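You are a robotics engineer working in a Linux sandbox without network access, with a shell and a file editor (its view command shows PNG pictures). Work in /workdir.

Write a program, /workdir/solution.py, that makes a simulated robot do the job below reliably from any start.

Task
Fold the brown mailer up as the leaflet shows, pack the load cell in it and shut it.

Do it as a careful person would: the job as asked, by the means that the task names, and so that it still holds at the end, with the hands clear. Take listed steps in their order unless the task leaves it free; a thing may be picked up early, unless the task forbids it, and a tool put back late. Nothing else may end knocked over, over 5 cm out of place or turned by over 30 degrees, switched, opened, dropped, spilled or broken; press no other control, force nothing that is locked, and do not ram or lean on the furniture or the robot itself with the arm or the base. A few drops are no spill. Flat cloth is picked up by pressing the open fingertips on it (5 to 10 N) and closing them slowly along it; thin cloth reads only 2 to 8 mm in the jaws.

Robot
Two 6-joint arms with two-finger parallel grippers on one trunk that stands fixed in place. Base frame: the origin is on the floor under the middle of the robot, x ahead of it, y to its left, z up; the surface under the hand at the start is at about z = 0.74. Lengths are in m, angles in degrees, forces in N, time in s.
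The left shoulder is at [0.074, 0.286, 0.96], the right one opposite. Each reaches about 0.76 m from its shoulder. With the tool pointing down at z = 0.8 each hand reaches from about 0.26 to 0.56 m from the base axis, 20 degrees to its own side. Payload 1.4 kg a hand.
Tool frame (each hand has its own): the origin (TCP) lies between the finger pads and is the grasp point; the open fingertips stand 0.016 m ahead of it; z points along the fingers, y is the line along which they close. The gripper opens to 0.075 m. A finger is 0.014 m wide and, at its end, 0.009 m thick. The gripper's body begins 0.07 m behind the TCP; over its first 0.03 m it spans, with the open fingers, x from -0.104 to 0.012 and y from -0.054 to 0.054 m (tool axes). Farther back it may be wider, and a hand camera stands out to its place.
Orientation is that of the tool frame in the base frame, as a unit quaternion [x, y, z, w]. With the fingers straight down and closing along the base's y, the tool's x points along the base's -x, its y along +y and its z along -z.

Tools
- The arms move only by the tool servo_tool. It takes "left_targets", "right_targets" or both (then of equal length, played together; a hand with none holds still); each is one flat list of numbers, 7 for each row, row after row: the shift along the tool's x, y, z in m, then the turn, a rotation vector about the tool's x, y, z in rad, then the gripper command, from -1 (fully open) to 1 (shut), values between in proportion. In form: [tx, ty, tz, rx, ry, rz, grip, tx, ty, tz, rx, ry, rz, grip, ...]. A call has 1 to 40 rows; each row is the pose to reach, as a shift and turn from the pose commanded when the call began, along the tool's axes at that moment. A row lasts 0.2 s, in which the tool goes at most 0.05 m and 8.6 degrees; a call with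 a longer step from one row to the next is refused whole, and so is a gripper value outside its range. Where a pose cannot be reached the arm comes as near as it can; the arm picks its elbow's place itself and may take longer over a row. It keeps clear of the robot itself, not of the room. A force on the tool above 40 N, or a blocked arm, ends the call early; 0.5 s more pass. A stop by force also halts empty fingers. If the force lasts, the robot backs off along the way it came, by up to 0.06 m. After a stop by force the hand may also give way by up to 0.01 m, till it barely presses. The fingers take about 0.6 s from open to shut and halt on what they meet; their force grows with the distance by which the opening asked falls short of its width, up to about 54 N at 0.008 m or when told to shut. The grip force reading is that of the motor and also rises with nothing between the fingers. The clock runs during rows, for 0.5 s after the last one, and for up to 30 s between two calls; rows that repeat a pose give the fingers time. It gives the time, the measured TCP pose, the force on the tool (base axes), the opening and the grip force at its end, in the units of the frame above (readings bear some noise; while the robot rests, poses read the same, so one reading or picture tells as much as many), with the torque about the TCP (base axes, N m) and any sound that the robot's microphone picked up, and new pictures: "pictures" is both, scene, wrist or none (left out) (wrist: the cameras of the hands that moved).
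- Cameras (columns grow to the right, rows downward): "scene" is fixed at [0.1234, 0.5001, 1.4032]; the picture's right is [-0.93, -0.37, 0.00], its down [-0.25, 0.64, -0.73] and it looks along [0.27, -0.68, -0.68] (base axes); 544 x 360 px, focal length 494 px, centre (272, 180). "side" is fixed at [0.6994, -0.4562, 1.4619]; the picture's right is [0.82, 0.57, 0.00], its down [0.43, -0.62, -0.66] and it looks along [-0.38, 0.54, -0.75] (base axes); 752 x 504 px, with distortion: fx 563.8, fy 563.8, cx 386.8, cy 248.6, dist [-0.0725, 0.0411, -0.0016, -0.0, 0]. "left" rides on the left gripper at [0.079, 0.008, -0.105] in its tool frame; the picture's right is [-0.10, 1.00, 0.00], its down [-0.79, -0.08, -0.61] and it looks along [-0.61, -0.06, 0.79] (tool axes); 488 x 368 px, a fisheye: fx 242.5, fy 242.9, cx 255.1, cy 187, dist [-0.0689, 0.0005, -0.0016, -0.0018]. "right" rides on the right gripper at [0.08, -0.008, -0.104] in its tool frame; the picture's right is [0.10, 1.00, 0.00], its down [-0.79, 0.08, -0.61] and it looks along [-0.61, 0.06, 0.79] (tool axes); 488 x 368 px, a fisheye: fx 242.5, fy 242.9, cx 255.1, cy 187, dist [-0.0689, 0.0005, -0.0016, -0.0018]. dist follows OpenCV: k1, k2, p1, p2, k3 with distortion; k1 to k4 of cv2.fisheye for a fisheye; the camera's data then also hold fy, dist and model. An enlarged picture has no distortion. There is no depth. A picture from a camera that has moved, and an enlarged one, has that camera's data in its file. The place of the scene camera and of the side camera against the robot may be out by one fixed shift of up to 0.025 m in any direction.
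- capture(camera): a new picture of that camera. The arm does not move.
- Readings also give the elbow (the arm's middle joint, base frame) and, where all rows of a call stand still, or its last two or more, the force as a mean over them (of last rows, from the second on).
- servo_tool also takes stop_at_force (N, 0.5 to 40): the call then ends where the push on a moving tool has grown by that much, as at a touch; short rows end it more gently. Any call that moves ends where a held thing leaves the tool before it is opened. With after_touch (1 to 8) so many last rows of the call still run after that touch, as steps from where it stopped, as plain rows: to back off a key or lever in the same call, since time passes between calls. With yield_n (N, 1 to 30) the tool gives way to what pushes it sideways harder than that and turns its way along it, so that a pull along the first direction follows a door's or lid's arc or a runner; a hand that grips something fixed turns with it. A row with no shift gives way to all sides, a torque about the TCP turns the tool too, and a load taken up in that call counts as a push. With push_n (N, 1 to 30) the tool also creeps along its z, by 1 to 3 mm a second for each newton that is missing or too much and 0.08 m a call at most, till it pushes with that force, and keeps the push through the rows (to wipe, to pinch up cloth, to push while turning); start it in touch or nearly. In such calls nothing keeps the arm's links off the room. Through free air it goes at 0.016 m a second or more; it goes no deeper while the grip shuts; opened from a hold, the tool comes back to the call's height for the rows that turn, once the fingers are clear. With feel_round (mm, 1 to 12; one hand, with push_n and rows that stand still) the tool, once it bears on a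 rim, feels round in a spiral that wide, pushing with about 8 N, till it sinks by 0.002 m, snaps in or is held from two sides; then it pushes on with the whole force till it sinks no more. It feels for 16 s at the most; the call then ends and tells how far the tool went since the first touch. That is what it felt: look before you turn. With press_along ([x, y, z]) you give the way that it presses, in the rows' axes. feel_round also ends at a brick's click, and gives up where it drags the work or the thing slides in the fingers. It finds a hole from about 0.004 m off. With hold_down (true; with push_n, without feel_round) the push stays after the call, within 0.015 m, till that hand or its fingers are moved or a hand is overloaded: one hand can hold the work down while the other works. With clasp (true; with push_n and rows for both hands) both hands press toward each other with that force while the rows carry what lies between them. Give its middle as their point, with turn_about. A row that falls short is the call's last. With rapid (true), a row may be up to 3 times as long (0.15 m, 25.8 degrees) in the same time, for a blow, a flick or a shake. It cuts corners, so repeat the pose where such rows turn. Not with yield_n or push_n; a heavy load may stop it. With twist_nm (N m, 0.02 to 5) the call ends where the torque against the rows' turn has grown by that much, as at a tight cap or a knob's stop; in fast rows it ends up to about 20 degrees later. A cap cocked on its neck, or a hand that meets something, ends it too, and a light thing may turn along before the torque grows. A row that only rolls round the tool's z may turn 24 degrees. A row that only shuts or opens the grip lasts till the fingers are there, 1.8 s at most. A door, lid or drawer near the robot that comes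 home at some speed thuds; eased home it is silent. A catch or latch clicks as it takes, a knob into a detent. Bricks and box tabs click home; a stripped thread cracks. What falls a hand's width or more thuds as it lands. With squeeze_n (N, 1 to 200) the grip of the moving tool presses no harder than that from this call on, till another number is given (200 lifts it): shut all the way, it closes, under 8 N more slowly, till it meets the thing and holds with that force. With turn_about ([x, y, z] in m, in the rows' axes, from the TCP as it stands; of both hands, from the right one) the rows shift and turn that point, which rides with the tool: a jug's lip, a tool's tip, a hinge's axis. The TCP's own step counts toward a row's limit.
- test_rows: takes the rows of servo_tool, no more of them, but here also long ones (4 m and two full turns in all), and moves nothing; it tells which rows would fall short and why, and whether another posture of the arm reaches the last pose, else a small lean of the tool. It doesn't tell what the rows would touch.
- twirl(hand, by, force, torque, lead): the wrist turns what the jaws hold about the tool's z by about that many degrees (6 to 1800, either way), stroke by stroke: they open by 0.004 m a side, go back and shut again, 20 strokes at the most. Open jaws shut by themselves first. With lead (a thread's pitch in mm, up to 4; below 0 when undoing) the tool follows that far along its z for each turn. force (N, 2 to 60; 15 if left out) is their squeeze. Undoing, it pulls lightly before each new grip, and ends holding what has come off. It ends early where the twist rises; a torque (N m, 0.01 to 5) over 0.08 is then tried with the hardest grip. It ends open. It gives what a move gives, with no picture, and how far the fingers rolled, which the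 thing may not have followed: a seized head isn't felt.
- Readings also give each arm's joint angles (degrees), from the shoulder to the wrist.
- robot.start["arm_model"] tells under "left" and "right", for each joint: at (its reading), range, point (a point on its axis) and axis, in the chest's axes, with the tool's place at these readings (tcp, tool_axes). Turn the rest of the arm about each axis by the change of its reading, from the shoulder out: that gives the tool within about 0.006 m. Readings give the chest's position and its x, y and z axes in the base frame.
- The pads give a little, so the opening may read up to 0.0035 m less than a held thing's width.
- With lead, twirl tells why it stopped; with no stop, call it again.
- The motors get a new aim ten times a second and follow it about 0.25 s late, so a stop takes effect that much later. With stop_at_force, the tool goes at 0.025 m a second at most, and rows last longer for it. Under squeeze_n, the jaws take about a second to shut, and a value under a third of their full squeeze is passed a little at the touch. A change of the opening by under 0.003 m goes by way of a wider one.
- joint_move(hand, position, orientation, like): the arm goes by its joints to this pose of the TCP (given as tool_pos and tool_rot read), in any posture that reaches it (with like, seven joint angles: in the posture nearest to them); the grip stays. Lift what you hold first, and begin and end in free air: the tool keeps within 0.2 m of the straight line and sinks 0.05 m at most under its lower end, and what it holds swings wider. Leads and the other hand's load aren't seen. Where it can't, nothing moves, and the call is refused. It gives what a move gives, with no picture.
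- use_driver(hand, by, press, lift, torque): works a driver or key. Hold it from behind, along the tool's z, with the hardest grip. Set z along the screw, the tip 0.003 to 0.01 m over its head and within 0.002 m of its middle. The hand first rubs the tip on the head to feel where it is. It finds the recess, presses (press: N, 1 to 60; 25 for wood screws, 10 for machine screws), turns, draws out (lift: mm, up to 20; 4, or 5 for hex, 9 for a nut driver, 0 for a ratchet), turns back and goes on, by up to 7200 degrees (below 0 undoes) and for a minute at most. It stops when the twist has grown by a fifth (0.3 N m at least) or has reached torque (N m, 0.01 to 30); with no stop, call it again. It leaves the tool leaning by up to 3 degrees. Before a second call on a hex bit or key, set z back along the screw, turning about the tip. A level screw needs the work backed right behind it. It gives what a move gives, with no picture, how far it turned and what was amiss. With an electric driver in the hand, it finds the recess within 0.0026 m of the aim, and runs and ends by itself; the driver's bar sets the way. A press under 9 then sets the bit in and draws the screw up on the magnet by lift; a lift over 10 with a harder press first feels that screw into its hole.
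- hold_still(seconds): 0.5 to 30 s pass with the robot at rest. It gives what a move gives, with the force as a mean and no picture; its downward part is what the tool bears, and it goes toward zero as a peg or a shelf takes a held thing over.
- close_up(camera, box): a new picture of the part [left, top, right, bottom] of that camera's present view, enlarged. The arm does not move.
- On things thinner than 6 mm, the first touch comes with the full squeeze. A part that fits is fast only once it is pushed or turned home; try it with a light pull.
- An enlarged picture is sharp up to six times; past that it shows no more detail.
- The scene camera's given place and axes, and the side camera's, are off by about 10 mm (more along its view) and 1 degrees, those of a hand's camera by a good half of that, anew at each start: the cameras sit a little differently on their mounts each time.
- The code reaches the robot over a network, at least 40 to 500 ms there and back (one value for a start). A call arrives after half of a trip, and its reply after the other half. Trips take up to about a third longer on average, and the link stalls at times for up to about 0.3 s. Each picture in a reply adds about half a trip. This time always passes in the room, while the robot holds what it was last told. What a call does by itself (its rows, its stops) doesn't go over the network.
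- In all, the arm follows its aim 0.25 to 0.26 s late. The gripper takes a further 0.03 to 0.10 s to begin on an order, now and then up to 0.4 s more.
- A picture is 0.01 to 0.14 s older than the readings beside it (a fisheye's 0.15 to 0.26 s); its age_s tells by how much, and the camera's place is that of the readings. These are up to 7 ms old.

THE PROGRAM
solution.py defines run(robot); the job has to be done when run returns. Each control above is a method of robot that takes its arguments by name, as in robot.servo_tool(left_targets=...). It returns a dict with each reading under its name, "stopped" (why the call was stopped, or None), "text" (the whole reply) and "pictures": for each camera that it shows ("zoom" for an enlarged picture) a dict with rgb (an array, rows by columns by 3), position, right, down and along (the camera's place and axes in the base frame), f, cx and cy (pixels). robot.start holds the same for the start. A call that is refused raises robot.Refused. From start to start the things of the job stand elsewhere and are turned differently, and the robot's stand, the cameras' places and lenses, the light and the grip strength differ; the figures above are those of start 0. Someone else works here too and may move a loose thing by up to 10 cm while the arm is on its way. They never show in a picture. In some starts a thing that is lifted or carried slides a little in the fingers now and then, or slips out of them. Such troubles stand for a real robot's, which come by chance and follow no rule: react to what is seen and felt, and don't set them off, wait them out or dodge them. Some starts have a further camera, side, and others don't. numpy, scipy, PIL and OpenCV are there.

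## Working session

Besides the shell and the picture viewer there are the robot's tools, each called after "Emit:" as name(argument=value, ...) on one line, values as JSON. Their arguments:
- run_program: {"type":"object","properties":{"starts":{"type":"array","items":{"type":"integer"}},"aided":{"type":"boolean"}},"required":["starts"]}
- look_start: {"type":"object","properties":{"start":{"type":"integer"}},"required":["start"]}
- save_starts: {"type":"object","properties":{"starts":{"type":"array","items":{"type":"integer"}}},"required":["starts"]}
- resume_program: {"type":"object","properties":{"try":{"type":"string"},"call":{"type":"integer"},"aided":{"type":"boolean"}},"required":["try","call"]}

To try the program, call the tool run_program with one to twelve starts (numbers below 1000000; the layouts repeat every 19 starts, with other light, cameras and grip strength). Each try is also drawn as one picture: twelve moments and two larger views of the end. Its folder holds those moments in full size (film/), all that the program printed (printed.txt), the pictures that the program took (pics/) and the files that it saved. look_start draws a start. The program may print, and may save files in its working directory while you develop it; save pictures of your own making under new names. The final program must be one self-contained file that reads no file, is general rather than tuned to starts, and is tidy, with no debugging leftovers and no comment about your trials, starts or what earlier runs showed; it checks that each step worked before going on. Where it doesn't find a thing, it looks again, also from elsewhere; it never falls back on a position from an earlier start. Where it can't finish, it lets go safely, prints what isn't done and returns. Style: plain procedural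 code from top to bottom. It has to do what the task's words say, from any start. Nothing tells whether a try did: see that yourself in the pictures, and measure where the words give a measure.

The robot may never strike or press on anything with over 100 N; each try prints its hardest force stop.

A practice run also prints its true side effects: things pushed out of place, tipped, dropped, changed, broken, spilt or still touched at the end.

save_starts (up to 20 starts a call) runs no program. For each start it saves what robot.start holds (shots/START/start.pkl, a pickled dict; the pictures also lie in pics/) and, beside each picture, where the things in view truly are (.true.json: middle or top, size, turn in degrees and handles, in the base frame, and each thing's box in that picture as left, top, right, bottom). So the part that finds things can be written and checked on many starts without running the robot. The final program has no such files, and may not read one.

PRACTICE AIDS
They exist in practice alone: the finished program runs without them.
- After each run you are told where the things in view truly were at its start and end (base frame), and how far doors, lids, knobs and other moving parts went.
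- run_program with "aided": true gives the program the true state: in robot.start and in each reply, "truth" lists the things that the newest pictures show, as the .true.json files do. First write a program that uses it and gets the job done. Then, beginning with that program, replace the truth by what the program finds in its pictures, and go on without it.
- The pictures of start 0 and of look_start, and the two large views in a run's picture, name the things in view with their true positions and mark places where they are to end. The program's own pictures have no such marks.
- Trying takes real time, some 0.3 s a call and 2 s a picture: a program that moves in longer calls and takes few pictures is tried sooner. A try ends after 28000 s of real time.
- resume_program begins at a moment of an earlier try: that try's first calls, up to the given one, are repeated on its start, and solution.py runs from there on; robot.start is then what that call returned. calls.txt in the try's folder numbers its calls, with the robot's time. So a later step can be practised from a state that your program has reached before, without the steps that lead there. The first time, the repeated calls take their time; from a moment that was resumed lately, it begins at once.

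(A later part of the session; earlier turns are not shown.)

```bash
cd /workdir/dev; cat base.py kin.py vis.py
```

```text
import numpy as np, pickle, cv2
from scipy.spatial.transform import Rotation as Rot
HANDS=('left','right')
S={}
LOG=[]
def rv(v): return Rot.from_rotvec(v).as_matrix()
def rz(d): return rv([0,0,np.radians(d)])
def rx(d): return rv([np.radians(d),0,0])
def ry(d): return rv([0,np.radians(d),0])
R0=np.diag([-1.,1,-1])
def pose(p,R):
    T=np.eye(4);T[:3,:3]=R;T[:3,3]=p;return T
def reading(h,r=None):
    r=r or S['last']
    return pose(r[h+'_tool_pos'],Rot.from_quat(r[h+'_tool_rot']).as_matrix())
import copy,base64,time,traceback
from scipy.optimize import least_squares
np.set_printoptions(suppress=True,linewidth=200,precision=1)
STATE=None
TXT=open('out.txt','a') if __name__!='__main__' else None
def say(*a):
    print(*a,file=TXT,flush=True)
def run(robot):
    global ROBOT
    ROBOT=robot
    if STATE: S.update(pickle.loads(base64.b64decode(STATE)))
    else:
        S['last']=robot.start
        S['cmd']={h:reading(h) for h in HANDS}
        S['grip']={h:float(np.clip(1-2*robot.start[h+'_opening']/0.075,-1,1)) for h in HANDS}
        S['truth']={};S['n']=-1;S['dq']={h:np.zeros(6) for h in HANDS}
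        note(robot.start)
    try: main()
    except Exception:
        say('\n'.join(l for l in traceback.format_exc().split('\n') if 'File' in l or 'Error' in l))
    finally:
        mark('end');pickle.dump(LOG,open('log.pkl','wb'));pickle.dump(MARKS,open('marks.pkl','wb'))
MARKS={}
def mark(name):
    MARKS[name]=copy.deepcopy(S);say('== mark',name,'call',S['n'],'t',S['last']['clock'])
def note(r):
    S['n']+=1
    if 'left_tool_pos' in r: S['last']={k:v for k,v in r.items() if k!='pictures'}
    for t in r.get('truth',[]) or []: S['truth'][t['name']]=t
    LOG.append((S['n'],r,{h:S['cmd'][h].copy() for h in HANDS},copy.deepcopy(S.get('belief'))))
    return r
def between(A,B,u):
    w=Rot.from_matrix(A[:3,:3].T@B[:3,:3]).as_rotvec()
    return pose(A[:3,3]+(B[:3,3]-A[:3,3])*u,A[:3,:3]@rv(w*u))
def nrows(A,B,step,turn):
    d=np.linalg.norm(A[:3,3]-B[:3,3]);a=np.degrees(Rot.from_matrix(A[:3,:3].T@B[:3,:3]).magnitude())
    return max(1,int(np.ceil(max(d/step,a/turn)-1e-9)))
def play(paths,pictures='none',**kw):
    """paths: hand -> list of (T,grip)"""
    n=max(len(p) for p in paths.values())
    paths={h:p+[p[-1]]*(n-len(p)) for h,p in paths.items()}
    args={};m=min(n,40)
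    for h,p in paths.items():
        C=np.linalg.inv(S['cmd'][h]);rows=[]
        for T,g in p[:m]:
            D=C@T;rows+=[*D[:3,3],*Rot.from_matrix(D[:3,:3]).as_rotvec(),g]
        args[h+'_targets']=[float(x) for x in rows]
    r=ROBOT.servo_tool(pictures=pictures if m==n else 'none',**args,**kw)
    if r['stopped']: say('STOP',r['stopped']);m=int(r['stopped'].split('row ')[1].split()[0]) if 'row ' in r['stopped'] else m
    for h,p in paths.items(): S['cmd'][h]=p[m-1][0].copy();S['grip'][h]=p[m-1][1]
    for k in r:
        if not k.startswith(('left','right','chest','stopped','text','clock','truth','pictures')) or 'reach' in k: say('!!',k,r[k])
    rest={h:p[m:] for h,p in paths.items()}
    if r['stopped']:
        aims={h:(S['cmd'][h],S['grip'][h]) for h in HANDS}
        S['cmd']={h:reading(h,r) for h in HANDS};note(r)
        if 'stop_at_force' in kw: return r
        if 'left the tool' not in r['stopped']: raise RuntimeError('stopped')
        back={h:path(h,[aims[h]]) for h in HANDS};k=max(len(p) for p in back.values())
        return play({h:back[h]+[aims[h]]*(k-len(back[h]))+rest.get(h,[]) for h in HANDS},pictures,**kw)
    note(r)
    if any('reach' in k for k in r): raise RuntimeError('short')
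    return play(rest,pictures,**kw) if m<n else r
def path(h,pts,step=0.03,turn=7,hold=0):
    A=S['cmd'][h];g0=S['grip'][h];out=[]
    for B in pts:
        g=g0
        if isinstance(B,tuple): B,g=B
        n=nrows(A,B,step,turn)
        out+=[(between(A,B,(i+1)/n),g0+(g-g0)*(i+1)/n) for i in range(n)]
        A=B;g0=g
    return out+[out[-1]]*hold
def go(h,*pts,step=0.03,turn=7,hold=0,**kw):
    return play({h:path(h,pts,step,turn,hold)},**kw)
def go2(L,R,step=0.03,turn=7,hold=0,**kw):
    return play({'left':path('left',L,step,turn,hold),'right':path('right',R,step,turn,hold)},**kw)
def zoom(c,box):
    return note(ROBOT.close_up(camera=c,box=[int(b) for b in box]))['pictures']['zoom']
def capture(c):
    return note(ROBOT.capture(camera=c))['pictures'][c]
def mailer():
    t=S['truth']['brown mailer'];return pose([*t['centre'][:2],0.74],rz(t['yaw']))
def angles():
    return ' '.join(''.join(w[0] for w in n.split()[2:])+'=%.0f'%t['now'] for n,t in sorted(S['truth'].items()) if 'now' in t and abs(t['now'])>0.5)
def show(h,tag=''):
    D=reading(h);C=S['cmd'][h]
    say(tag,h,'t',S['last']['clock'],'read',np.round(D[:3,3]*1000,1),'err',np.round((D[:3,3]-C[:3,3])*1000,1),'rot',np.round(np.degrees(Rot.from_matrix(D[:3,:3]@C[:3,:3].T).as_rotvec()),1),'F',S['last'][h+'_wrist_force'])

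# ---- arm kinematics
SIGN={'left':1,'right':-1}
LIMITS=np.array([[-148,173],[-88,118],[2,175],[-88,88],[2,178],[-118,118]],float)
def fk(h,q):
    sg=SIGN[h];q=np.radians(q)
    R=rv([0,0,-sg*q[0]]);p=np.array([0.06,sg*0.3,0.96])+R@[0.02,0,0]
    for a,link in zip(q[1:4],([0,0,0.264],[-0.06,0,0.245],[0,0,0.074])):
        R=R@rv([0,a,0]);p=p+R@link
    R=R@rv([-sg*(q[4]-np.pi/2),0,0])@rv([0,0,-sg*q[5]])
    return pose(p+R@[0.0441,0,0.1663],R)
def ik(h,T):
    sg=SIGN[h];R=T[:3,:3]
    w=T[:3,3]-R@[0.0441,0,0.1663]-[0.06,sg*0.3,0.96]
    a=np.arctan2(w[1],w[0]);L=rv([0,0,-a])@R
    pitch=np.arctan2(L[0,2],L[2,2])%(2*np.pi);roll=-np.arcsin(L[1,2])
    K=rv([-roll,0,0])@rv([0,-pitch,0])@L
    r=np.hypot(w[0],w[1])-0.02-0.074*np.sin(pitch);z=w[2]-0.074*np.cos(pitch)
    fore=np.hypot(0.06,0.245);bend=np.arctan2(0.06,0.245)
    c=(r*r+z*z-0.264**2-fore**2)/(2*0.264*fore)
    e=np.arccos(np.clip(c,-1,1))
    q2=np.arctan2(r,z)-np.arctan2(fore*np.sin(e),0.264+fore*np.cos(e));q3=e+bend
    q=np.degrees([-sg*a,q2,q3,pitch-q2-q3,np.pi/2-sg*roll,-sg*np.arctan2(K[1,0],K[0,0])])
    margin=min(np.min(q-LIMITS[:,0]),np.min(LIMITS[:,1]-q),(0.985-c)*200)
    return q,margin
def joints(h,r): return np.delete(r[h+'_joint angles'],2)

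# ---- the mailer's panels (mm, laid flat): parent, hinge point, hinge axis, outline
def mirror(p): return [(-x,y) for x,y in p[::-1]]
def both(p): return p+mirror(p)
PANELS={'base':(None,None,None,both([(73.2,-44),(73.2,44)])),
 'front':('base',(0,-44),(-1,0),[(70.2,-92.4),(70.2,-44),(-70.2,-44),(-70.2,-92.4),(-10.9,-92.4),(-9.4,-86.9),(-5.4,-83),(0,-81.5),(5.4,-83),(9.4,-86.9),(10.9,-92.4)]),
 'back':('base',(0,44),(1,0),both([(70.2,44),(70.2,93.2)])),
 'lid':('back',(0,93.2),(1,0),both([(62.3,93.2),(62.3,177.6)])),
 'flap':('lid',(0,177.6),(1,0),both([(57.2,177.6),(57.2,199),(55.6,207),(51,213.8),(44.3,218.4),(36.2,220)]))}
for _n,_p,_x,_o in (('outer','base',73.2,[(73.2,-44),(79,-45.4),(122.3,-45.4),(122.3,45.4),(79,45.4),(73.2,44)]),
    ('top','outer',122.3,[(122.3,-41.2),(129.2,-41.2),(129.2,41.2),(122.3,41.2)]),
    ('inner','top',129.2,[(129.2,-41.2),(175.7,-38.4),(175.7,-10),(178.7,-8),(178.7,8),(175.7,10),(175.7,38.4),(129.2,41.2)]),
    ('fear','front',70.2,[(70.2,-90.2),(84.5,-89.5),(109.6,-75),(109.6,-50.5),(106,-47),(70.2,-47)]),
    ('bear','back',70.2,[(70.2,47),(106,47),(109.6,50.5),(109.6,75.5),(84.5,90),(70.2,90.8)]),
    ('wing','lid',62.3,[(62.3,95.8),(69,97),(76,101),(83,107),(89.5,113.5),(96,122),(101.8,131.5),(101.8,157),(62.3,170.5)])):
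    for _s,_t in ((1,'R'),(-1,'L')):
        PANELS[_n+_t]=(_p+_t if _p in('outer','top') else _p,(_s*_x,0),(0,-_s),_o if _s>0 else mirror(_o))
HALF=0.0014
def frames(ang):
    F={}
    for n,(par,pt,ax,_) in PANELS.items():
        if par is None: F[n]=pose([0,0,HALF],np.eye(3));continue
        R=rv(np.array([*ax,0.])*np.radians(ang.get(n,0)));p=np.array([*pt,0])/1000
        F[n]=F[par]@pose(p-R@p,R)
    return F
def apply(T,X): return np.asarray(X)@T[:3,:3].T+T[:3,3]
def cam_pose(p):
    U,_,V=np.linalg.svd(np.stack([p['right'],p['down'],p['along']],1))
    return pose(p['position'],U@V)
def project(p,X):
    """Pixels of points given in the camera's frame."""
    r=np.hypot(X[...,0],X[...,1])+1e-12
    if p.get('model')=='fisheye':
        t=np.arctan2(r,X[...,2]);k=p['dist']
        xy=X[...,:2]*(t*(1+t**2*(k[0]+t**2*(k[1]+t**2*(k[2]+t**2*k[3]))))/r)[...,None]
    else:
        xy=X[...,:2]/np.maximum(X[...,2:],1e-4)
        if 'dist' in p:
            k=p['dist'];s=np.minimum((xy**2).sum(-1),1.5);x,y=xy[...,0],xy[...,1]
            xy=xy*(1+s*(k[0]+s*(k[1]+s*k[4])))[...,None]+np.stack([2*k[2]*x*y+k[3]*(s+2*x*x),k[2]*(s+2*y*y)+2*k[3]*x*y],-1)
    return xy*[p['f'],p.get('fy',p['f'])]+[p['cx']-0.5,p['cy']-0.5]
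def sample(im,q):
    s=q.shape[:-1];q=q.reshape(-1,q.shape[-2],2).astype(np.float32)
    return cv2.remap(im,q[...,0],q[...,1],cv2.INTER_LINEAR).reshape(*s,*im.shape[2:])
```

```bash
cd /workdir/dev; cat mov.py geo.py key.py
```

```text
def to_cmd(h,T):
    q,m=ik(h,T);q=q-S['dq'][h];C=fk(h,q)
    if ik(h,C)[1]<1 or m<-5: raise RuntimeError(f'out of reach {h} {q} {T[:3,3]}')
    return C
def mm(*p): return np.array(p,float)/1000
def at(p,R,pt=(0,0,16)):
    """Tool pose (world) that puts the tool point pt (mm) at p (mm, mailer frame), R in the mailer frame."""
    return S['M']@pose(mm(*p)-R@mm(*pt),R)
def mv(h,*pts,**kw):
    return go(h,*[(to_cmd(h,p[0]),p[1]) if isinstance(p,tuple) else to_cmd(h,p) for p in pts],**kw)
def where(h,pt=(0,0,16)): return apply(np.linalg.inv(S['M'])@true_pose(h),mm(*pt))*1000
def aim(h,pt=(0,0,16)): return apply(np.linalg.inv(S['M'])@fk(h,ik(h,S['cmd'][h])[0]+S['dq'][h]),mm(*pt))*1000
def rep(h,tag='',pt=(0,0,16)):
    t=S['truth']['brown mailer']
    say(tag,h,'t',S['last']['clock'],'aim',aim(h,pt),'at',where(h,pt),'F',S['M'][:3,:3].T@np.array(S['last'].get(h+'_mean force',S['last'][h+'_wrist_force'])),'|',angles(),t['centre'],t['yaw'],t['tilt'])
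def snap(c='scene',r=0.16,p=(0,0,30)):
    P=ROBOT.start['pictures'].get(c) if c not in S.setdefault('cams',{}) else S['cams'][c]
    if P is None: P=capture(c)
    S['cams'][c]={k:v for k,v in P.items() if k!='rgb'}
    X=apply(np.linalg.inv(cam_pose(P))@S['M'],mm(*p));q=project(P,X);w=P['f']*r/X[2]
    W,H=(544,360) if c=='scene' else (752,504)
    return zoom(c,[max(0,q[0]-w),max(0,q[1]-w*.66),min(W,q[0]+w),min(H,q[1]+w*.66)])
STIFF=np.array([80,80,80,10,10,10.])
def jac(h,q,pt=(0,0,0)):
    T=fk(h,q);J=[]
    for k in range(6):
        B=fk(h,q+np.eye(6)[k]*1e-3);J.append(apply(B,mm(*pt))-apply(T,mm(*pt)))
    return np.array(J).T/np.radians(1e-3)
def cmd(h,p,R,pt=(0,0,17.5),F=(0,0,0)):
    """Command that brings tool point pt to p (mailer frame) and makes it push there with F."""
    q,m=ik(h,at(p,R,pt))
    q=q-S['dq'][h]+np.degrees(jac(h,q,pt).T@(S['M'][:3,:3]@F)/STIFF);C=fk(h,q)
    if ik(h,C)[1]<0.5 or m<-5: raise RuntimeError(f'out of reach {h} {q} {p}')
    return C
def force(h,pt=(0,0,17.5)):
    q=ik(h,reading(h))[0];tau=STIFF*np.radians(ik(h,S['cmd'][h])[0]-q);w=1/np.array([1,1,1,.25,.25,.25])
    return S['M'][:3,:3].T@np.linalg.lstsq(jac(h,q,pt).T*w[:,None],tau*w,rcond=None)[0]
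def rep(h,tag='',pt=(0,0,17.5)):
    t=S['truth']['brown mailer']
    say(tag,h[0],'t',S['last']['clock'],'at',where(h,pt),'F',force(h,pt),'|',angles(),'|',t['centre'],t['yaw'],t['tilt'])

def ori(cam,lx=0,ly=0):
    """Fingers down with the camera towards azimuth cam, then pointed lx, ly degrees towards +x, +y."""
    return rv(np.radians([ly,-lx,0]))@rz(cam-180)@R0
def hand_boxes(gap):
    g=gap/2;B=[]
    for s in(-1,1):
        for x0,z0,z1,t in((-7,4,17,7.5),(-20,-8,4,8.5),(-34,-20,-8,11),(-52,-32,-20,15),(-78,-44,-32,20),(-104,-64,-44,23)):
            B.append((x0,8,min(s*g,s*(g+t)),max(s*g,s*(g+t)),z0,z1))
    B+=[(-104,12,-54,54,-86,-64),(-98,-14,-29,29,-112,-86),(-73,-15,-29,29,-195,-112),(-15,80,-12,12,-122,-110),(72,104,-22,22,-131,-99)]
    B=np.array(B,float).reshape(-1,3,2)/1000
    return B.mean(2),(B[...,1]-B[...,0])/2
def box_points(c,hf,step=0.012):
    out=[]
    for a,b in zip(c,hf):
        g=np.stack(np.meshgrid(*[np.linspace(-1,1,int(2*x/step)+2) for x in b]),-1).reshape(-1,3)
        out.append(a+b*g[np.abs(g).max(1)>.99])
    return np.concatenate(out)
def box_dist(P,c,hf):
    d=np.abs(P[:,None]-c)-hf
    return (np.linalg.norm(np.maximum(d,0),axis=2)+np.minimum(d.max(2),0)).min(1)
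def arm_balls(h,T):
    q=np.radians(ik(h,T)[0]);sg=SIGN[h]
    R=rv([0,0,-sg*q[0]]);p=np.array([0.06,sg*0.3,0.96])+R@[0.02,0,0];P=[]
    for a,link in zip(q[1:4],([0,0,0.264],[-0.06,0,0.245],[0,0,0.074])):
        R=R@rv([0,a,0]);p=p+R@link;P.append(p)
    return np.array([*np.linspace(P[0],P[1],7),P[2]+R@[-0.065,0,0],P[2]+R@[-0.05,0,-0.045]]),0.042
def gap_of(g): return 37.5*(1-g)
def clear(hands,M,ang={},tips=True):
    """hands: h->(T,grip). Returns least clearances in mm."""
    out={};P={};F=stack(ang)
    for h,(T,g) in hands.items():
        c,hf=hand_boxes(gap_of(g));L=box_points(c,hf,0.008);P[h]=apply(T,L);balls,r=arm_balls(h,T)
        out[h[0]+'reach']=ik(h,T)[1]/1000
        out[h[0]+'deck']=min(box_dist(P[h],np.array([[0,0,.86]]),np.array([[.207,.41,.025]])).min(),box_dist(balls,np.array([[0,0,.86]]),np.array([[.207,.41,.025]])).min()-r)
        body=L[:,2]<-0.008
        out[h[0]+'table']=P[h][body,2].min()-0.74
        Q=apply(np.linalg.inv(M),P[h][body]);best=(1,'')
        for i,n in enumerate(NAMES):
            l=apply(np.linalg.inv(F[i]),Q);uv=np.clip(np.round((l[:,:2]*1000+[200,150])*2),0,799).astype(int)
            d=np.hypot(DIST[i][uv[:,1],uv[:,0]],l[:,2]).min()-HALF
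            best=min(best,(d,n))
        out[h[0]+'_'+best[1]]=best[0]
    if len(hands)==2:
        d=1
        for a,b in(HANDS,HANDS[::-1]):
            T,g=hands[b];c,hf=hand_boxes(gap_of(g));Ti=np.linalg.inv(T);balls,r=arm_balls(a,hands[a][0])
            d=min(d,box_dist(apply(Ti,P[a]),c,hf).min(),box_dist(apply(Ti,balls),c,hf).min()-r,np.linalg.norm(balls[:,None]-arm_balls(b,T)[0],axis=2).min()-2*r)
        out['hands']=d
    return {k:int(round(v*1000)) for k,v in out.items()}
DIST=[cv2.distanceTransform(1-m,cv2.DIST_L2,5)/2000 for m in MASKS]
def low(R):
    c=np.array([(x,y,17.5) for x in(-7,0,7) for y in(-7.5,0,7.5)]);z=(c@R.T)[:,2];return c[z<z.min()+.6].mean(0)
def hold(h,x,y,H,f=14):
    hp=low(H)
    go(h,(cmd(h,(x,y,70),H,hp),1),cmd(h,(x,y,12),H,hp));go(h,cmd(h,(x,y,2),H,hp),cmd(h,(x,y,3),H,hp,(0,0,-f)),step=.005,hold=1);rep(h,'hold',hp)
def seen(h,p,ang={}):
    Tcm=np.linalg.inv(true_pose(h)@S['X'][h])@S['M']
    Tcm,n,N,e,_=fit_view(p,Tcm,ang,reaches=(12,8,5,3,3))
    return np.linalg.inv(S['X'][h]@Tcm)
def grip_for(w): return 1-w/37.5
def opening(h): return S['last'][h+'_opening']*1000
def tang():
    out={}
    for n,t in S['truth'].items():
        if 'now' in t:
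            w=n.split()[2:];s={'left':'L','right':'R'}.get(w[0],'');k=' '.join(w[1:] if s else w)
            out[{'front wall':'front','back wall':'back','lid':'lid','tuck flap':'flap','outer wall':'outer','wall top':'top','inner wall':'inner','front ear':'fear','back ear':'bear','lid wing':'wing'}[k]+s]=t['now']
    return out
def relook(h,r=None):
    r=r or go(h,S['cmd'][h],hold=2,pictures='wrist')
    G=seen(h,r['pictures'][h],tang());S['M']=true_pose(h)@np.linalg.inv(G);return G

# ---- keyframes in the mailer's frame (mm)
END=np.array([0,0,17.5])
def key(p,R,pt=END,gap=0,F=(0,0,0),ang=None,M=None):
    return dict(p=np.array(p,float),R=R,pt=np.array(pt,float),gap=gap,F=np.array(F,float),ang=ang,M=M)
def corner(R,n,gap=0):
    """The point of the fingertips that leads when the hand moves along n."""
    d=R.T@n;return np.array([7*np.tanh(8*d[0]),(7.5+gap/2)*np.tanh(8*d[1]),17.5])
def lean(cam,az,by):
    """Fingers down, camera towards azimuth cam, then the hand leant over towards azimuth az."""
    return rv(np.radians(by)*np.array([-np.sin(np.radians(az)),np.cos(np.radians(az)),0]))@rz(cam-180)@R0
def on(panel,u,v,ang,w=-1.4):
    F=frames(ang)[panel];return apply(F,mm(u,v,w))*1000,F[:3,2]
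def touch(panel,u,v,ang,R,off=0,f=0,gap=0):
    p,n=on(panel,u,v,ang,-1.4-off);return key(p,R,corner(R,n,gap),gap,f*n,dict(ang))
def shift(k,d,**kw): return {**k,'p':k['p']+d,**kw}
def back_off(k,d,**kw): return shift(k,-d*k['R'][:,2],**{'F':np.zeros(3),**kw})
def pinch(panel,u,v,ang,d,side,gap=0,F=(0,0,0)):
    """Fingers astride a panel, pointing along azimuth d of the flat blank."""
    P=frames(ang)[panel];z=P[:3,:3]@rz(d)[:,0];y=side*P[:3,2]
    return key(apply(P,mm(u,v,0))*1000,np.stack([np.cross(y,z),y,z],1),END,gap,F,dict(ang))
def press(x,y,R,f=14): return key((x,y,2.8),R,corner(R,[0,0,-1]),0,(0,0,-f))
def world(k):
    return (S['M'] if k['M'] is None else k['M'])@pose(mm(*k['p'])-k['R']@mm(*k['pt']),k['R'])
def command(h,k):
    M=S['M'] if k['M'] is None else k['M']
    q,m=ik(h,world(k));q=q-S['dq'][h]+np.degrees(jac(h,q,k['pt']).T@(M[:3,:3]@k['F'])/STIFF);C=fk(h,q)
    if ik(h,C)[1]<0.5 or m<-5: raise RuntimeError(f'out of reach {h} {q} {k["p"]}')
    return C,grip_for(k['gap'])
def do(h,*keys,**kw): return go(h,*[command(h,k) for k in keys],**kw)
def do2(L,R,**kw): return go2([command('left',k) for k in L],[command('right',k) for k in R],**kw)
def flat(x,y,yaw): return pose([x,y,.74],rz(yaw))
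def check(h,keys,other=None,ang={},each=False):
    worst={};o=HANDS[h=='left']
    for i,k in enumerate(keys):
        H={h:(world(k),grip_for(k['gap']))}
        if other: H[o]=(world(other),grip_for(other['gap']))
        c=clear(H,S['M'] if k['M'] is None else k['M'],k['ang'] or ang)
        if each: print(i,c)
        for n,v in c.items():
            m=n[:2] if '_' in n else n
            if v<worst.get(m,(1e9,))[0]: worst[m]=(v,n,i)
    return ' '.join(f'{n}={v}@{i}' for v,n,i in worst.values())
def state(tag='',h=None,pt=END):
    t=S['truth']['brown mailer']
    say(tag,'t',S['last']['clock'],*([h[0],where(h,pt),'F',force(h,pt)] if h else []),'|',' '.join(('%s=%.1f' if S.get('only') else '%s=%.0f')%(k,v) for k,v in tang().items() if abs(v)>2 and (not S.get('only') or k in S['only'])),'|',t['centre'],t['yaw'],t['tilt'])
def peek(tag='',h=None,cam='side',move=True):
    snap(cam,0.2)
    if move: retruth()
    state(tag,h)
```

```bash
cd /workdir/dev; for f in s1 s3 s4; do echo "#### $f"; cat $f.py; done
```

```text
#### s1
def resync(h,T):
    r=ROBOT.joint_move(hand=h,position=T[:3,3].tolist(),orientation=Rot.from_matrix(T[:3,:3]).as_quat().tolist())
    S['cmd'][h]=T.copy();note(r)
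def retruth():
    S['M']=gauge()@mailer()
def gauge(): return flat(.4024,.0348,-74.24)@np.linalg.inv(flat(.4,.043,-73))
def slide(h,goal,N=5):
    W=ori(180,10);pt=low(W);p=np.array([0,30,2.8])
    go(h,(cmd(h,(0,30,60),W,pt),1),cmd(h,(0,30,10),W,pt))
    go(h,cmd(h,p,W,pt),cmd(h,p,W,pt,(0,0,-N)),step=.008,hold=1);rep(h,'press',pt)
    to=apply(np.linalg.inv(S['M']),[*goal,.7428])*1000;d=(to-p)/np.linalg.norm(to-p);F=d*.4*N+[0,0,-N]
    go(h,cmd(h,p,W,pt,F),cmd(h,to,W,pt,F),step=.015,hold=1);say(to);rep(h,'slid',pt)
    p=where(h,pt);p[2]=2.8
    go(h,cmd(h,p,W,pt),cmd(h,p+[0,0,60],W,pt),step=.02,hold=2,pictures='wrist');retruth();rep(h,'up',pt)
def spin(h,by,N=12):
    a=np.degrees(np.arctan2(S['M'][1,0],S['M'][0,0]));c=150-a-by/2;p=np.array([0,30,2.8]);pt=(0,0,17.5)
    go(h,(cmd(h,(0,30,60),ori(c)),-1));relook(h);go(h,cmd(h,(0,30,10),ori(c)))
    go(h,cmd(h,p,ori(c)),cmd(h,p,ori(c),pt,(0,0,-N)),step=.008,hold=1);rep(h,'press')
    go(h,*[cmd(h,p,ori(c+u),pt,(0,0,-N)) for u in np.linspace(0,by,13)],turn=6,hold=2,pictures='wrist');rep(h,('spun',by,N))
    p=where(h,pt);p[2]=2.8
    go(h,cmd(h,p,ori(c+by)),cmd(h,p+[0,0,60],ori(c+by)),step=.02,hold=2,pictures='wrist');retruth();rep(h,'up')
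def stroke(h,x,lean,w=62,press=22,y0=-98,sq=20,ws=(50,47,44,41,39)):
    def look(tag,r):
        G=seen(h,r['pictures'][h],tang());o=opening(h)/2
        rep(h,tag,(0,o+3.7,17.5));say('   open %.1f grip %.1f'%(2*o,r[h+'_grip_force']),'seen out',apply(G,mm(0,-o,17.5))*1000,'in',apply(G,mm(0,o+3.7,17.5))*1000)
    W=ori(180,0,3.2);pt=(0,w/2+3.7,17.5);y=y0+w+3.7
    go(h,(cmd(h,(x,y,60),W,pt),grip_for(w)));relook(h)
    mid=(0,w/2-12,17.5);P=np.array([x,y,2.8])+W@(np.array(mid)-pt)
    go(h,cmd(h,P+[0,0,8],W,mid));go(h,cmd(h,P,W,mid),cmd(h,P,W,mid,(0,0,-press)),step=.008,hold=1)
    look('squeeze',go(h,(S['cmd'][h],grip_for(ws[0])),hold=1,squeeze_n=sq,pictures='wrist'))
    tip=where(h,(0,-opening(h)/2,17.5));rows=[]
    for a,o in zip([0,-4,-9,-15,*np.linspace(-22,-lean,4)],list(ws[1:])+[ws[-1]]*9):
        pt=(0,max(o,42)/2+7.5,17.5);P=np.array([tip[0],tip[1]+max(o,42)+7.5,2.8])
        rows.append((cmd(h,P,ori(180,0,a),pt,(0,1,-press*(1+a/200))),grip_for(o)))
    look('lift',play({h:rows+rows[-1:]},pictures='wrist'))
    W=ori(180,0,-lean);g=grip_for(min(75,opening(h)+12))
    go(h,(cmd(h,P,W,pt,(0,0,-4)),g),(cmd(h,P+[0,-4,10],W,pt),g),step=.04,squeeze_n=200)
    look('up',go(h,cmd(h,P+[0,-4,40],ori(180,0,-lean/2),pt),cmd(h,P+[0,0,70],ori(180,0,0),pt),hold=2,pictures='wrist'))
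def stroke2(h,x,th0,lean=40,last=10,press=16):
    t=np.radians(th0);edge=np.array([-44-48.4*np.cos(t)-1.4*np.sin(t),1.4+48.4*np.sin(t)-1.4*np.cos(t)])
    w=74;W=ori(180,0,1);pt=(0,w/2+7.5,17.5);y=edge[0]-6+w+7.5
    go(h,(cmd(h,(x,y,70),W,pt),grip_for(w)));relook(h)
    go(h,cmd(h,(x,y,10),W,pt));go(h,cmd(h,(x,y,2.8),W,pt),cmd(h,(x,y,2.8),W,pt,(0,0,-press)),step=.008)
    rows=[];c=edge[1]-2.8
    for a in np.linspace(0,lean,8):
        u=np.array([-np.cos(np.radians(a)),np.sin(np.radians(a))]);b=np.array([y+44,1.4])+c*np.array([u[1],-u[0]])
        o=-b@u+np.sqrt((b@u)**2-b@b+48.4**2)-7.5-2;pt=(0,o/2+7.5,17.5)
        rows.append((cmd(h,(x,y,2.8),ori(180,0,-a),pt,(0,0,-press)),grip_for(o)))
    play({h:rows+rows[-1:]},pictures='wrist',squeeze_n=20);rep(h,'rolled',pt);say(o,opening(h))
    W=ori(180,0,-lean);g=grip_for(74);P=np.array([x,y,2.8]);pt=(0,44.5,17.5)
    go(h,(cmd(h,P,W,(0,o/2+7.5,17.5),(0,0,-6)),grip_for(o)),(cmd(h,P,W,pt,(0,0,-4)),g),(cmd(h,P+[0,0,4],W,pt),g),step=.03,squeeze_n=200)
    go(h,cmd(h,P+[0,-4,30],ori(180,0,-lean/2),pt),cmd(h,P+[0,0,70],ori(180,0,0),pt),hold=2,pictures='wrist');rep(h,'up')
def wall_pose(h,x,th,r,F=(0,0,0),sg=-1,lean=None):
    t=np.radians(th);return cmd(h,(x,sg*(44+r*np.cos(t)),1.4+r*np.sin(t)),ori(180,0,sg*((lean or th)-90)),F=F)
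#### s3
def back_keys(x=0):
    R=lean(180,90,62);P=lambda r,a,R=R:key((x,44+r*np.cos(np.radians(a)),r*np.sin(np.radians(a))),R,(0,-7.5,17.5),ang={'back':a})
    up=[P(149,12),P(148,25),P(147,40),P(145,55),P(143,70),P(141,85),P(139,100),P(137,112)]
    down=[P(139,100),P(140,85),P(138,70),P(120,66),P(90,63),P(60,58),P(42,54)]
    R=lean(180,90,50)
    over=[touch('back',x,86,{'back':b},lean(180,90,l),f=f) for b,l,f in ((70,60,2),(85,55,3),(100,50,3.5),(110,45,4),(120,40,4),(128,35,4))]
    return up,down,over
def planar(M): return np.array([M[0,3],M[1,3],np.degrees(np.arctan2(M[1,0],M[0,0]))])
def carry(h,goal,x=22,side=1,d=90,now=None,th=88):
    now=tang()['front'] if now is None else now
    P=lambda a,gap,f=0:pinch('front',x,-66,{'front':a},d,side,gap,(0,0,-f))
    a0=max(now,55);first={**P(now,26),'R':P(max(now+10,46),0)['R']}
    do(h,back_off(first,55),first,P(a0,26)if 0 else {**first,'R':P(a0,0)['R']})
    do(h,{**first,'R':P(a0,0)['R'],'gap':0},squeeze_n=40)
    ks=[P(a,0,2) for a in np.linspace(a0,th,4)];A=planar(S['M']);D=np.array(goal)-A;D[2]=(D[2]+180)%360-180
    ks+=[{**P(th,0,1),'M':flat(*(A+u*D))} for u in np.linspace(0,1,12)]
    do(h,*ks,step=.02,turn=6,hold=1);S['M']=flat(*goal)
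    k=shift(P(th,74),(0,-12,0));do(h,shift(P(th,36),(0,-6,0)),k,step=.004,squeeze_n=200)
    do(h,back_off(k,60))
def park(h): go(h,pose([0.29,SIGN[h]*0.26,0.95],R0))
def back_op():
    R=lean(180,90,50);H=lean(180,-90,40);a=tang()['front']
    p,_=on('front',20,-84,{'front':a},1.4);U=lean(180,-90,15)
    do2([key((0,262,60),R),key((0,262,10),R)],[key(p+[0,0,40],U),key(p+[0,0,6],U)])
    p=np.array([20,-78,4.])
    do('right',key(p,U,corner(U,[0,0,-1]),F=(0,0,-1.5)),step=.01,hold=1);peek('tilt','right',move=False)
    do('left',key((0,192,14),R));peek('under','left',move=False)
    do('right',key(p+[0,0,40],U),step=.01);do('right',key(p+[0,0,60],U),key((0,-22,70),H));peek('let go')
    k=press(0,-22,H,20)
    do('right',shift(k,(0,0,25),F=np.zeros(3)));do('right',shift(k,0,F=np.zeros(3)),k,step=.008,hold=1);peek('hold','right',move=False);mark('backhold')
    ks=back_keys()
    for part in (ks[:3],ks[3:7],ks[7:]):
        do('left',*part,step=.015,hold=1);peek(part[-1]['ang'],'left',move=False)
    note(ROBOT.hold_still(seconds=10))
    do('left',*[shift(k,0,F=np.zeros(3)) for k in ks[:5:-1]],back_off(ks[6],50))
    do('right',shift(k,0,F=np.zeros(3)),back_off(k,90));peek('back done');mark('back')
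#### s4
SIDE={'left':-1,'right':1};TAG={'left':'L','right':'R'}
def other(h): return HANDS[h=='left']
def mirrored(s,az): return az if s>0 else 180-az
def wall_hold(h,a=90,gap=0,f=3,x=35,tilt=45,v=-74):
    s=SIDE[h];return pinch('front',s*x,v,{'front':a},90+s*tilt,-s,gap,(0,0,-f))
def ear_keys(h,wall,ang,to=155):
    s=SIDE[h];name=wall[0]+'ear'+TAG[h];v=-62 if wall=='front' else 60
    R=lean(mirrored(s,-20),mirrored(s,-10 if wall=='front' else -25),48)
    A=lambda a:{**ang,name:a}
    ks=[touch(name,s*99,v+4*(wall=='back'),A(0),R,8 if wall=='front' else 16)]+[touch(name,s*99,v,A(a),R,f=1.5) for a in np.linspace(10,to,9)]
    return ks
def side_R(s,out,front): return rx(front)@ry(s*out)@rz(-90-180)@R0
def side_keys(h,ang,y=-8,front=35):
    s=SIDE[h];t=TAG[h];ks=[]
    for o,tp,i,out in ((15,3,2,55),(35,5,3,55),(55,6,4,50),(75,8,5,45),(90,12,8,40),(90,25,20,30),(90,40,35,20),(90,52,48,10)):
        A={**ang,'outer'+t:o,'top'+t:tp,'inner'+t:i}
        ks.append(touch('inner'+t,s*158,y,A,side_R(s,out,front*min(1,o/75)),f=1.5))
    return ks
def straddle_keys(h,ang,y=-8,front=35):
    s=SIDE[h];t=TAG[h];ks=[]
    for tp,i,xo,out in ((52,48,84,5),(62,58,80,0),(70,68,76,0),(78,78,74.6,0),(90,90,74.6,0)):
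        A={**ang,'outer'+t:90,'top'+t:tp,'inner'+t:i};p,n=on('inner'+t,s*158,y,A)
        R=side_R(s,out,front);gap=xo-s*p[0];k=key(p,R,corner(R,[-s,0,0])*[0,0,1]+[0,-s*np.sign(R[0,1])*gap/2,0],gap,(0,0,0),A);ks.append(k)
    return ks
def free(k,**kw): return {**k,'F':np.zeros(3),**kw}
def see(tag,h=None,pt=END,move=False):
    capture(h or 'scene')
    if move: retruth()
    state(tag,h,pt)
def take_wall(h):
    a=tang()['front'];b=max(a+12,65);k={**wall_hold(h,a,30,0),'R':wall_hold(h,b)['R']}
    do(h,shift(back_off(k,45),(0,0,40)),back_off(k,45),k)
    do(h,{**k,'gap':0},squeeze_n=45)
    do(h,*[wall_hold(h,u) for u in np.linspace(b,90,3)],hold=1);see('held',h,move=True)
def drop_wall(h):
    do(h,wall_hold(h,80),wall_hold(h,62,f=1));k=wall_hold(h,62,40,0)
    do(h,k,squeeze_n=200);do(h,back_off(k,45),shift(back_off(k,70),(0,0,50)));see('dropped',h,move=True)
def fold_ear(h,wall):
    ks=ear_keys(h,wall,tang());s=SIDE[h]
    do(h,shift(ks[0],(s*60,0,60)),shift(ks[0],(s*30,0,5)),ks[0])
    do(h,*ks[1:],step=.012,hold=6);see(wall+' ear',h,ks[-1]['pt'])
    do(h,*[free(k) for k in ks[-1:3:-2]],shift(free(ks[4]),(s*40,0,40)));see('  rest',h)
def move_held(h,k,goal):
    A=planar(S['M']);D=np.array(goal)-A;D[2]=(D[2]+180)%360-180
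    do(h,*[{**k,'M':flat(*(A+u*D))} for u in np.linspace(0,1,10)],step=.02,turn=6,hold=1);S['M']=flat(*goal)
def tilted(s,a):
    p=mm(-s*73.2,0,0);R=ry(-s*a);return S['M']@pose(p-R@p,R)
def roll_keys(h,ang,y=-6,front=30,u=162):
    s=SIDE[h];t=TAG[h];ks=[]
    for o,tp,i,out,gap,f in ((15,3,2,55,0,1),(35,5,3,55,0,1),(55,6,4,50,0,1),(75,8,5,45,0,1),(90,12,8,40,10,2),(90,35,10,40,30,3),(90,60,10,40,45,3),(90,85,10,40,None,3),
            (90,100,12,38,None,4),(90,98,28,30,None,4),(90,95,45,22,None,3),(90,92,62,14,None,3),(90,90,78,6,None,3),(90,90,90,0,None,2)):
        A={**ang,'outer'+t:o,'top'+t:tp,'inner'+t:i};R=side_R(s,out,front*min(1,o/75))
        p,n=on('inner'+t,s*u,y,A);d=R.T@n;side=-s*np.sign(R[0,1]);lead=3.75+3.75*np.tanh(8*d[1]*side)
        if gap is None: gap=(74.6-s*p[0])/np.cos(np.radians(out))-lead
        ks.append(key(p,R,(7*np.tanh(8*d[0]),side*(gap/2+lead),17.5),gap,f*n,A))
    return ks
def eye_key(h,p,target,up):
    z=np.array(target,float)-p;z/=np.linalg.norm(z);x=np.cross(z,up);x/=np.linalg.norm(x)
    T=pose(mm(*p),np.stack([x,np.cross(z,x),z],1))@np.linalg.inv(S['X'][h])
    return key(T[:3,3]*1000,T[:3,:3],(0,0,0),74)
def zoom_at(h,p,r):
    P=S['lens'][h];X=apply(np.linalg.inv(true_pose(h)@S['X'][h])@S['M'],mm(*p));q=project(P,X);w=max(41,P['f']*r/1000/np.linalg.norm(X))
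    return zoom(h,[max(0,q[0]-w),max(0,q[1]-w*.75),min(488,q[0]+w),min(368,q[1]+w*.75)])
def fold_side(h):
    o=other(h);s=SIDE[h];A={**tang(),'front':76};ks=roll_keys(h,A);R=ks[0]['R'];pt=corner(R,[0,0,-1])
    do(h,key((s*215,-8,80),R,pt),key((s*205,-8,4),R,pt))
    H=wall_hold(o,76)
    do(o,H,{**H,'M':tilted(s,11)},hold=1)
    do(h,key((s*166,-8,4),R,pt))
    play({o:path(o,[command(o,H)],.01),h:path(h,[command(h,ks[0])],.01)})
    do(h,*ks[1:4],step=.015,hold=1)
    do(o,wall_hold(o,88),hold=1);see('up',h,move=True)
    do(h,*ks[4:9],step=.008,hold=1);see('over',h);mark('over')
    P=lambda out,gap,z=12,f=0,x=76:key((s*x,-4,z),side_R(s,out,30),(0,s*np.sign(side_R(s,0,30)[0,1])*gap/2,17.5),gap,(0,0,-f))
    do(h,P(28,46,12,2),P(15,42,12,2),P(5,38,12,1),step=.008,turn=4,hold=2);see('down %.1f'%opening(h),h)
    do(h,P(0,10,12,0,74.6),step=.004,hold=1);see('shut %.1f'%opening(h),h)
    p=where(h);p[0]=s*69.7
    P=lambda out,f=0:key(p,side_R(s,out,30),END,0,(0,0,-f))
    do(h,P(0,4),hold=2,squeeze_n=10)
    do(h,P(-12,4),turn=3,hold=2);see('seated %.1f'%opening(h),h)
    do(h,{**P(-6),'gap':34},squeeze_n=200);do(h,{**back_off(P(0),70),'gap':34},hold=1);see('out',h)
def lid_hold(h,back,lid=0,gap=0,x=45,v=135,tilt=50):
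    s=SIDE[h];return pinch('lid',s*x,v,{'back':back,'lid':lid},270-s*tilt,s,gap)
```

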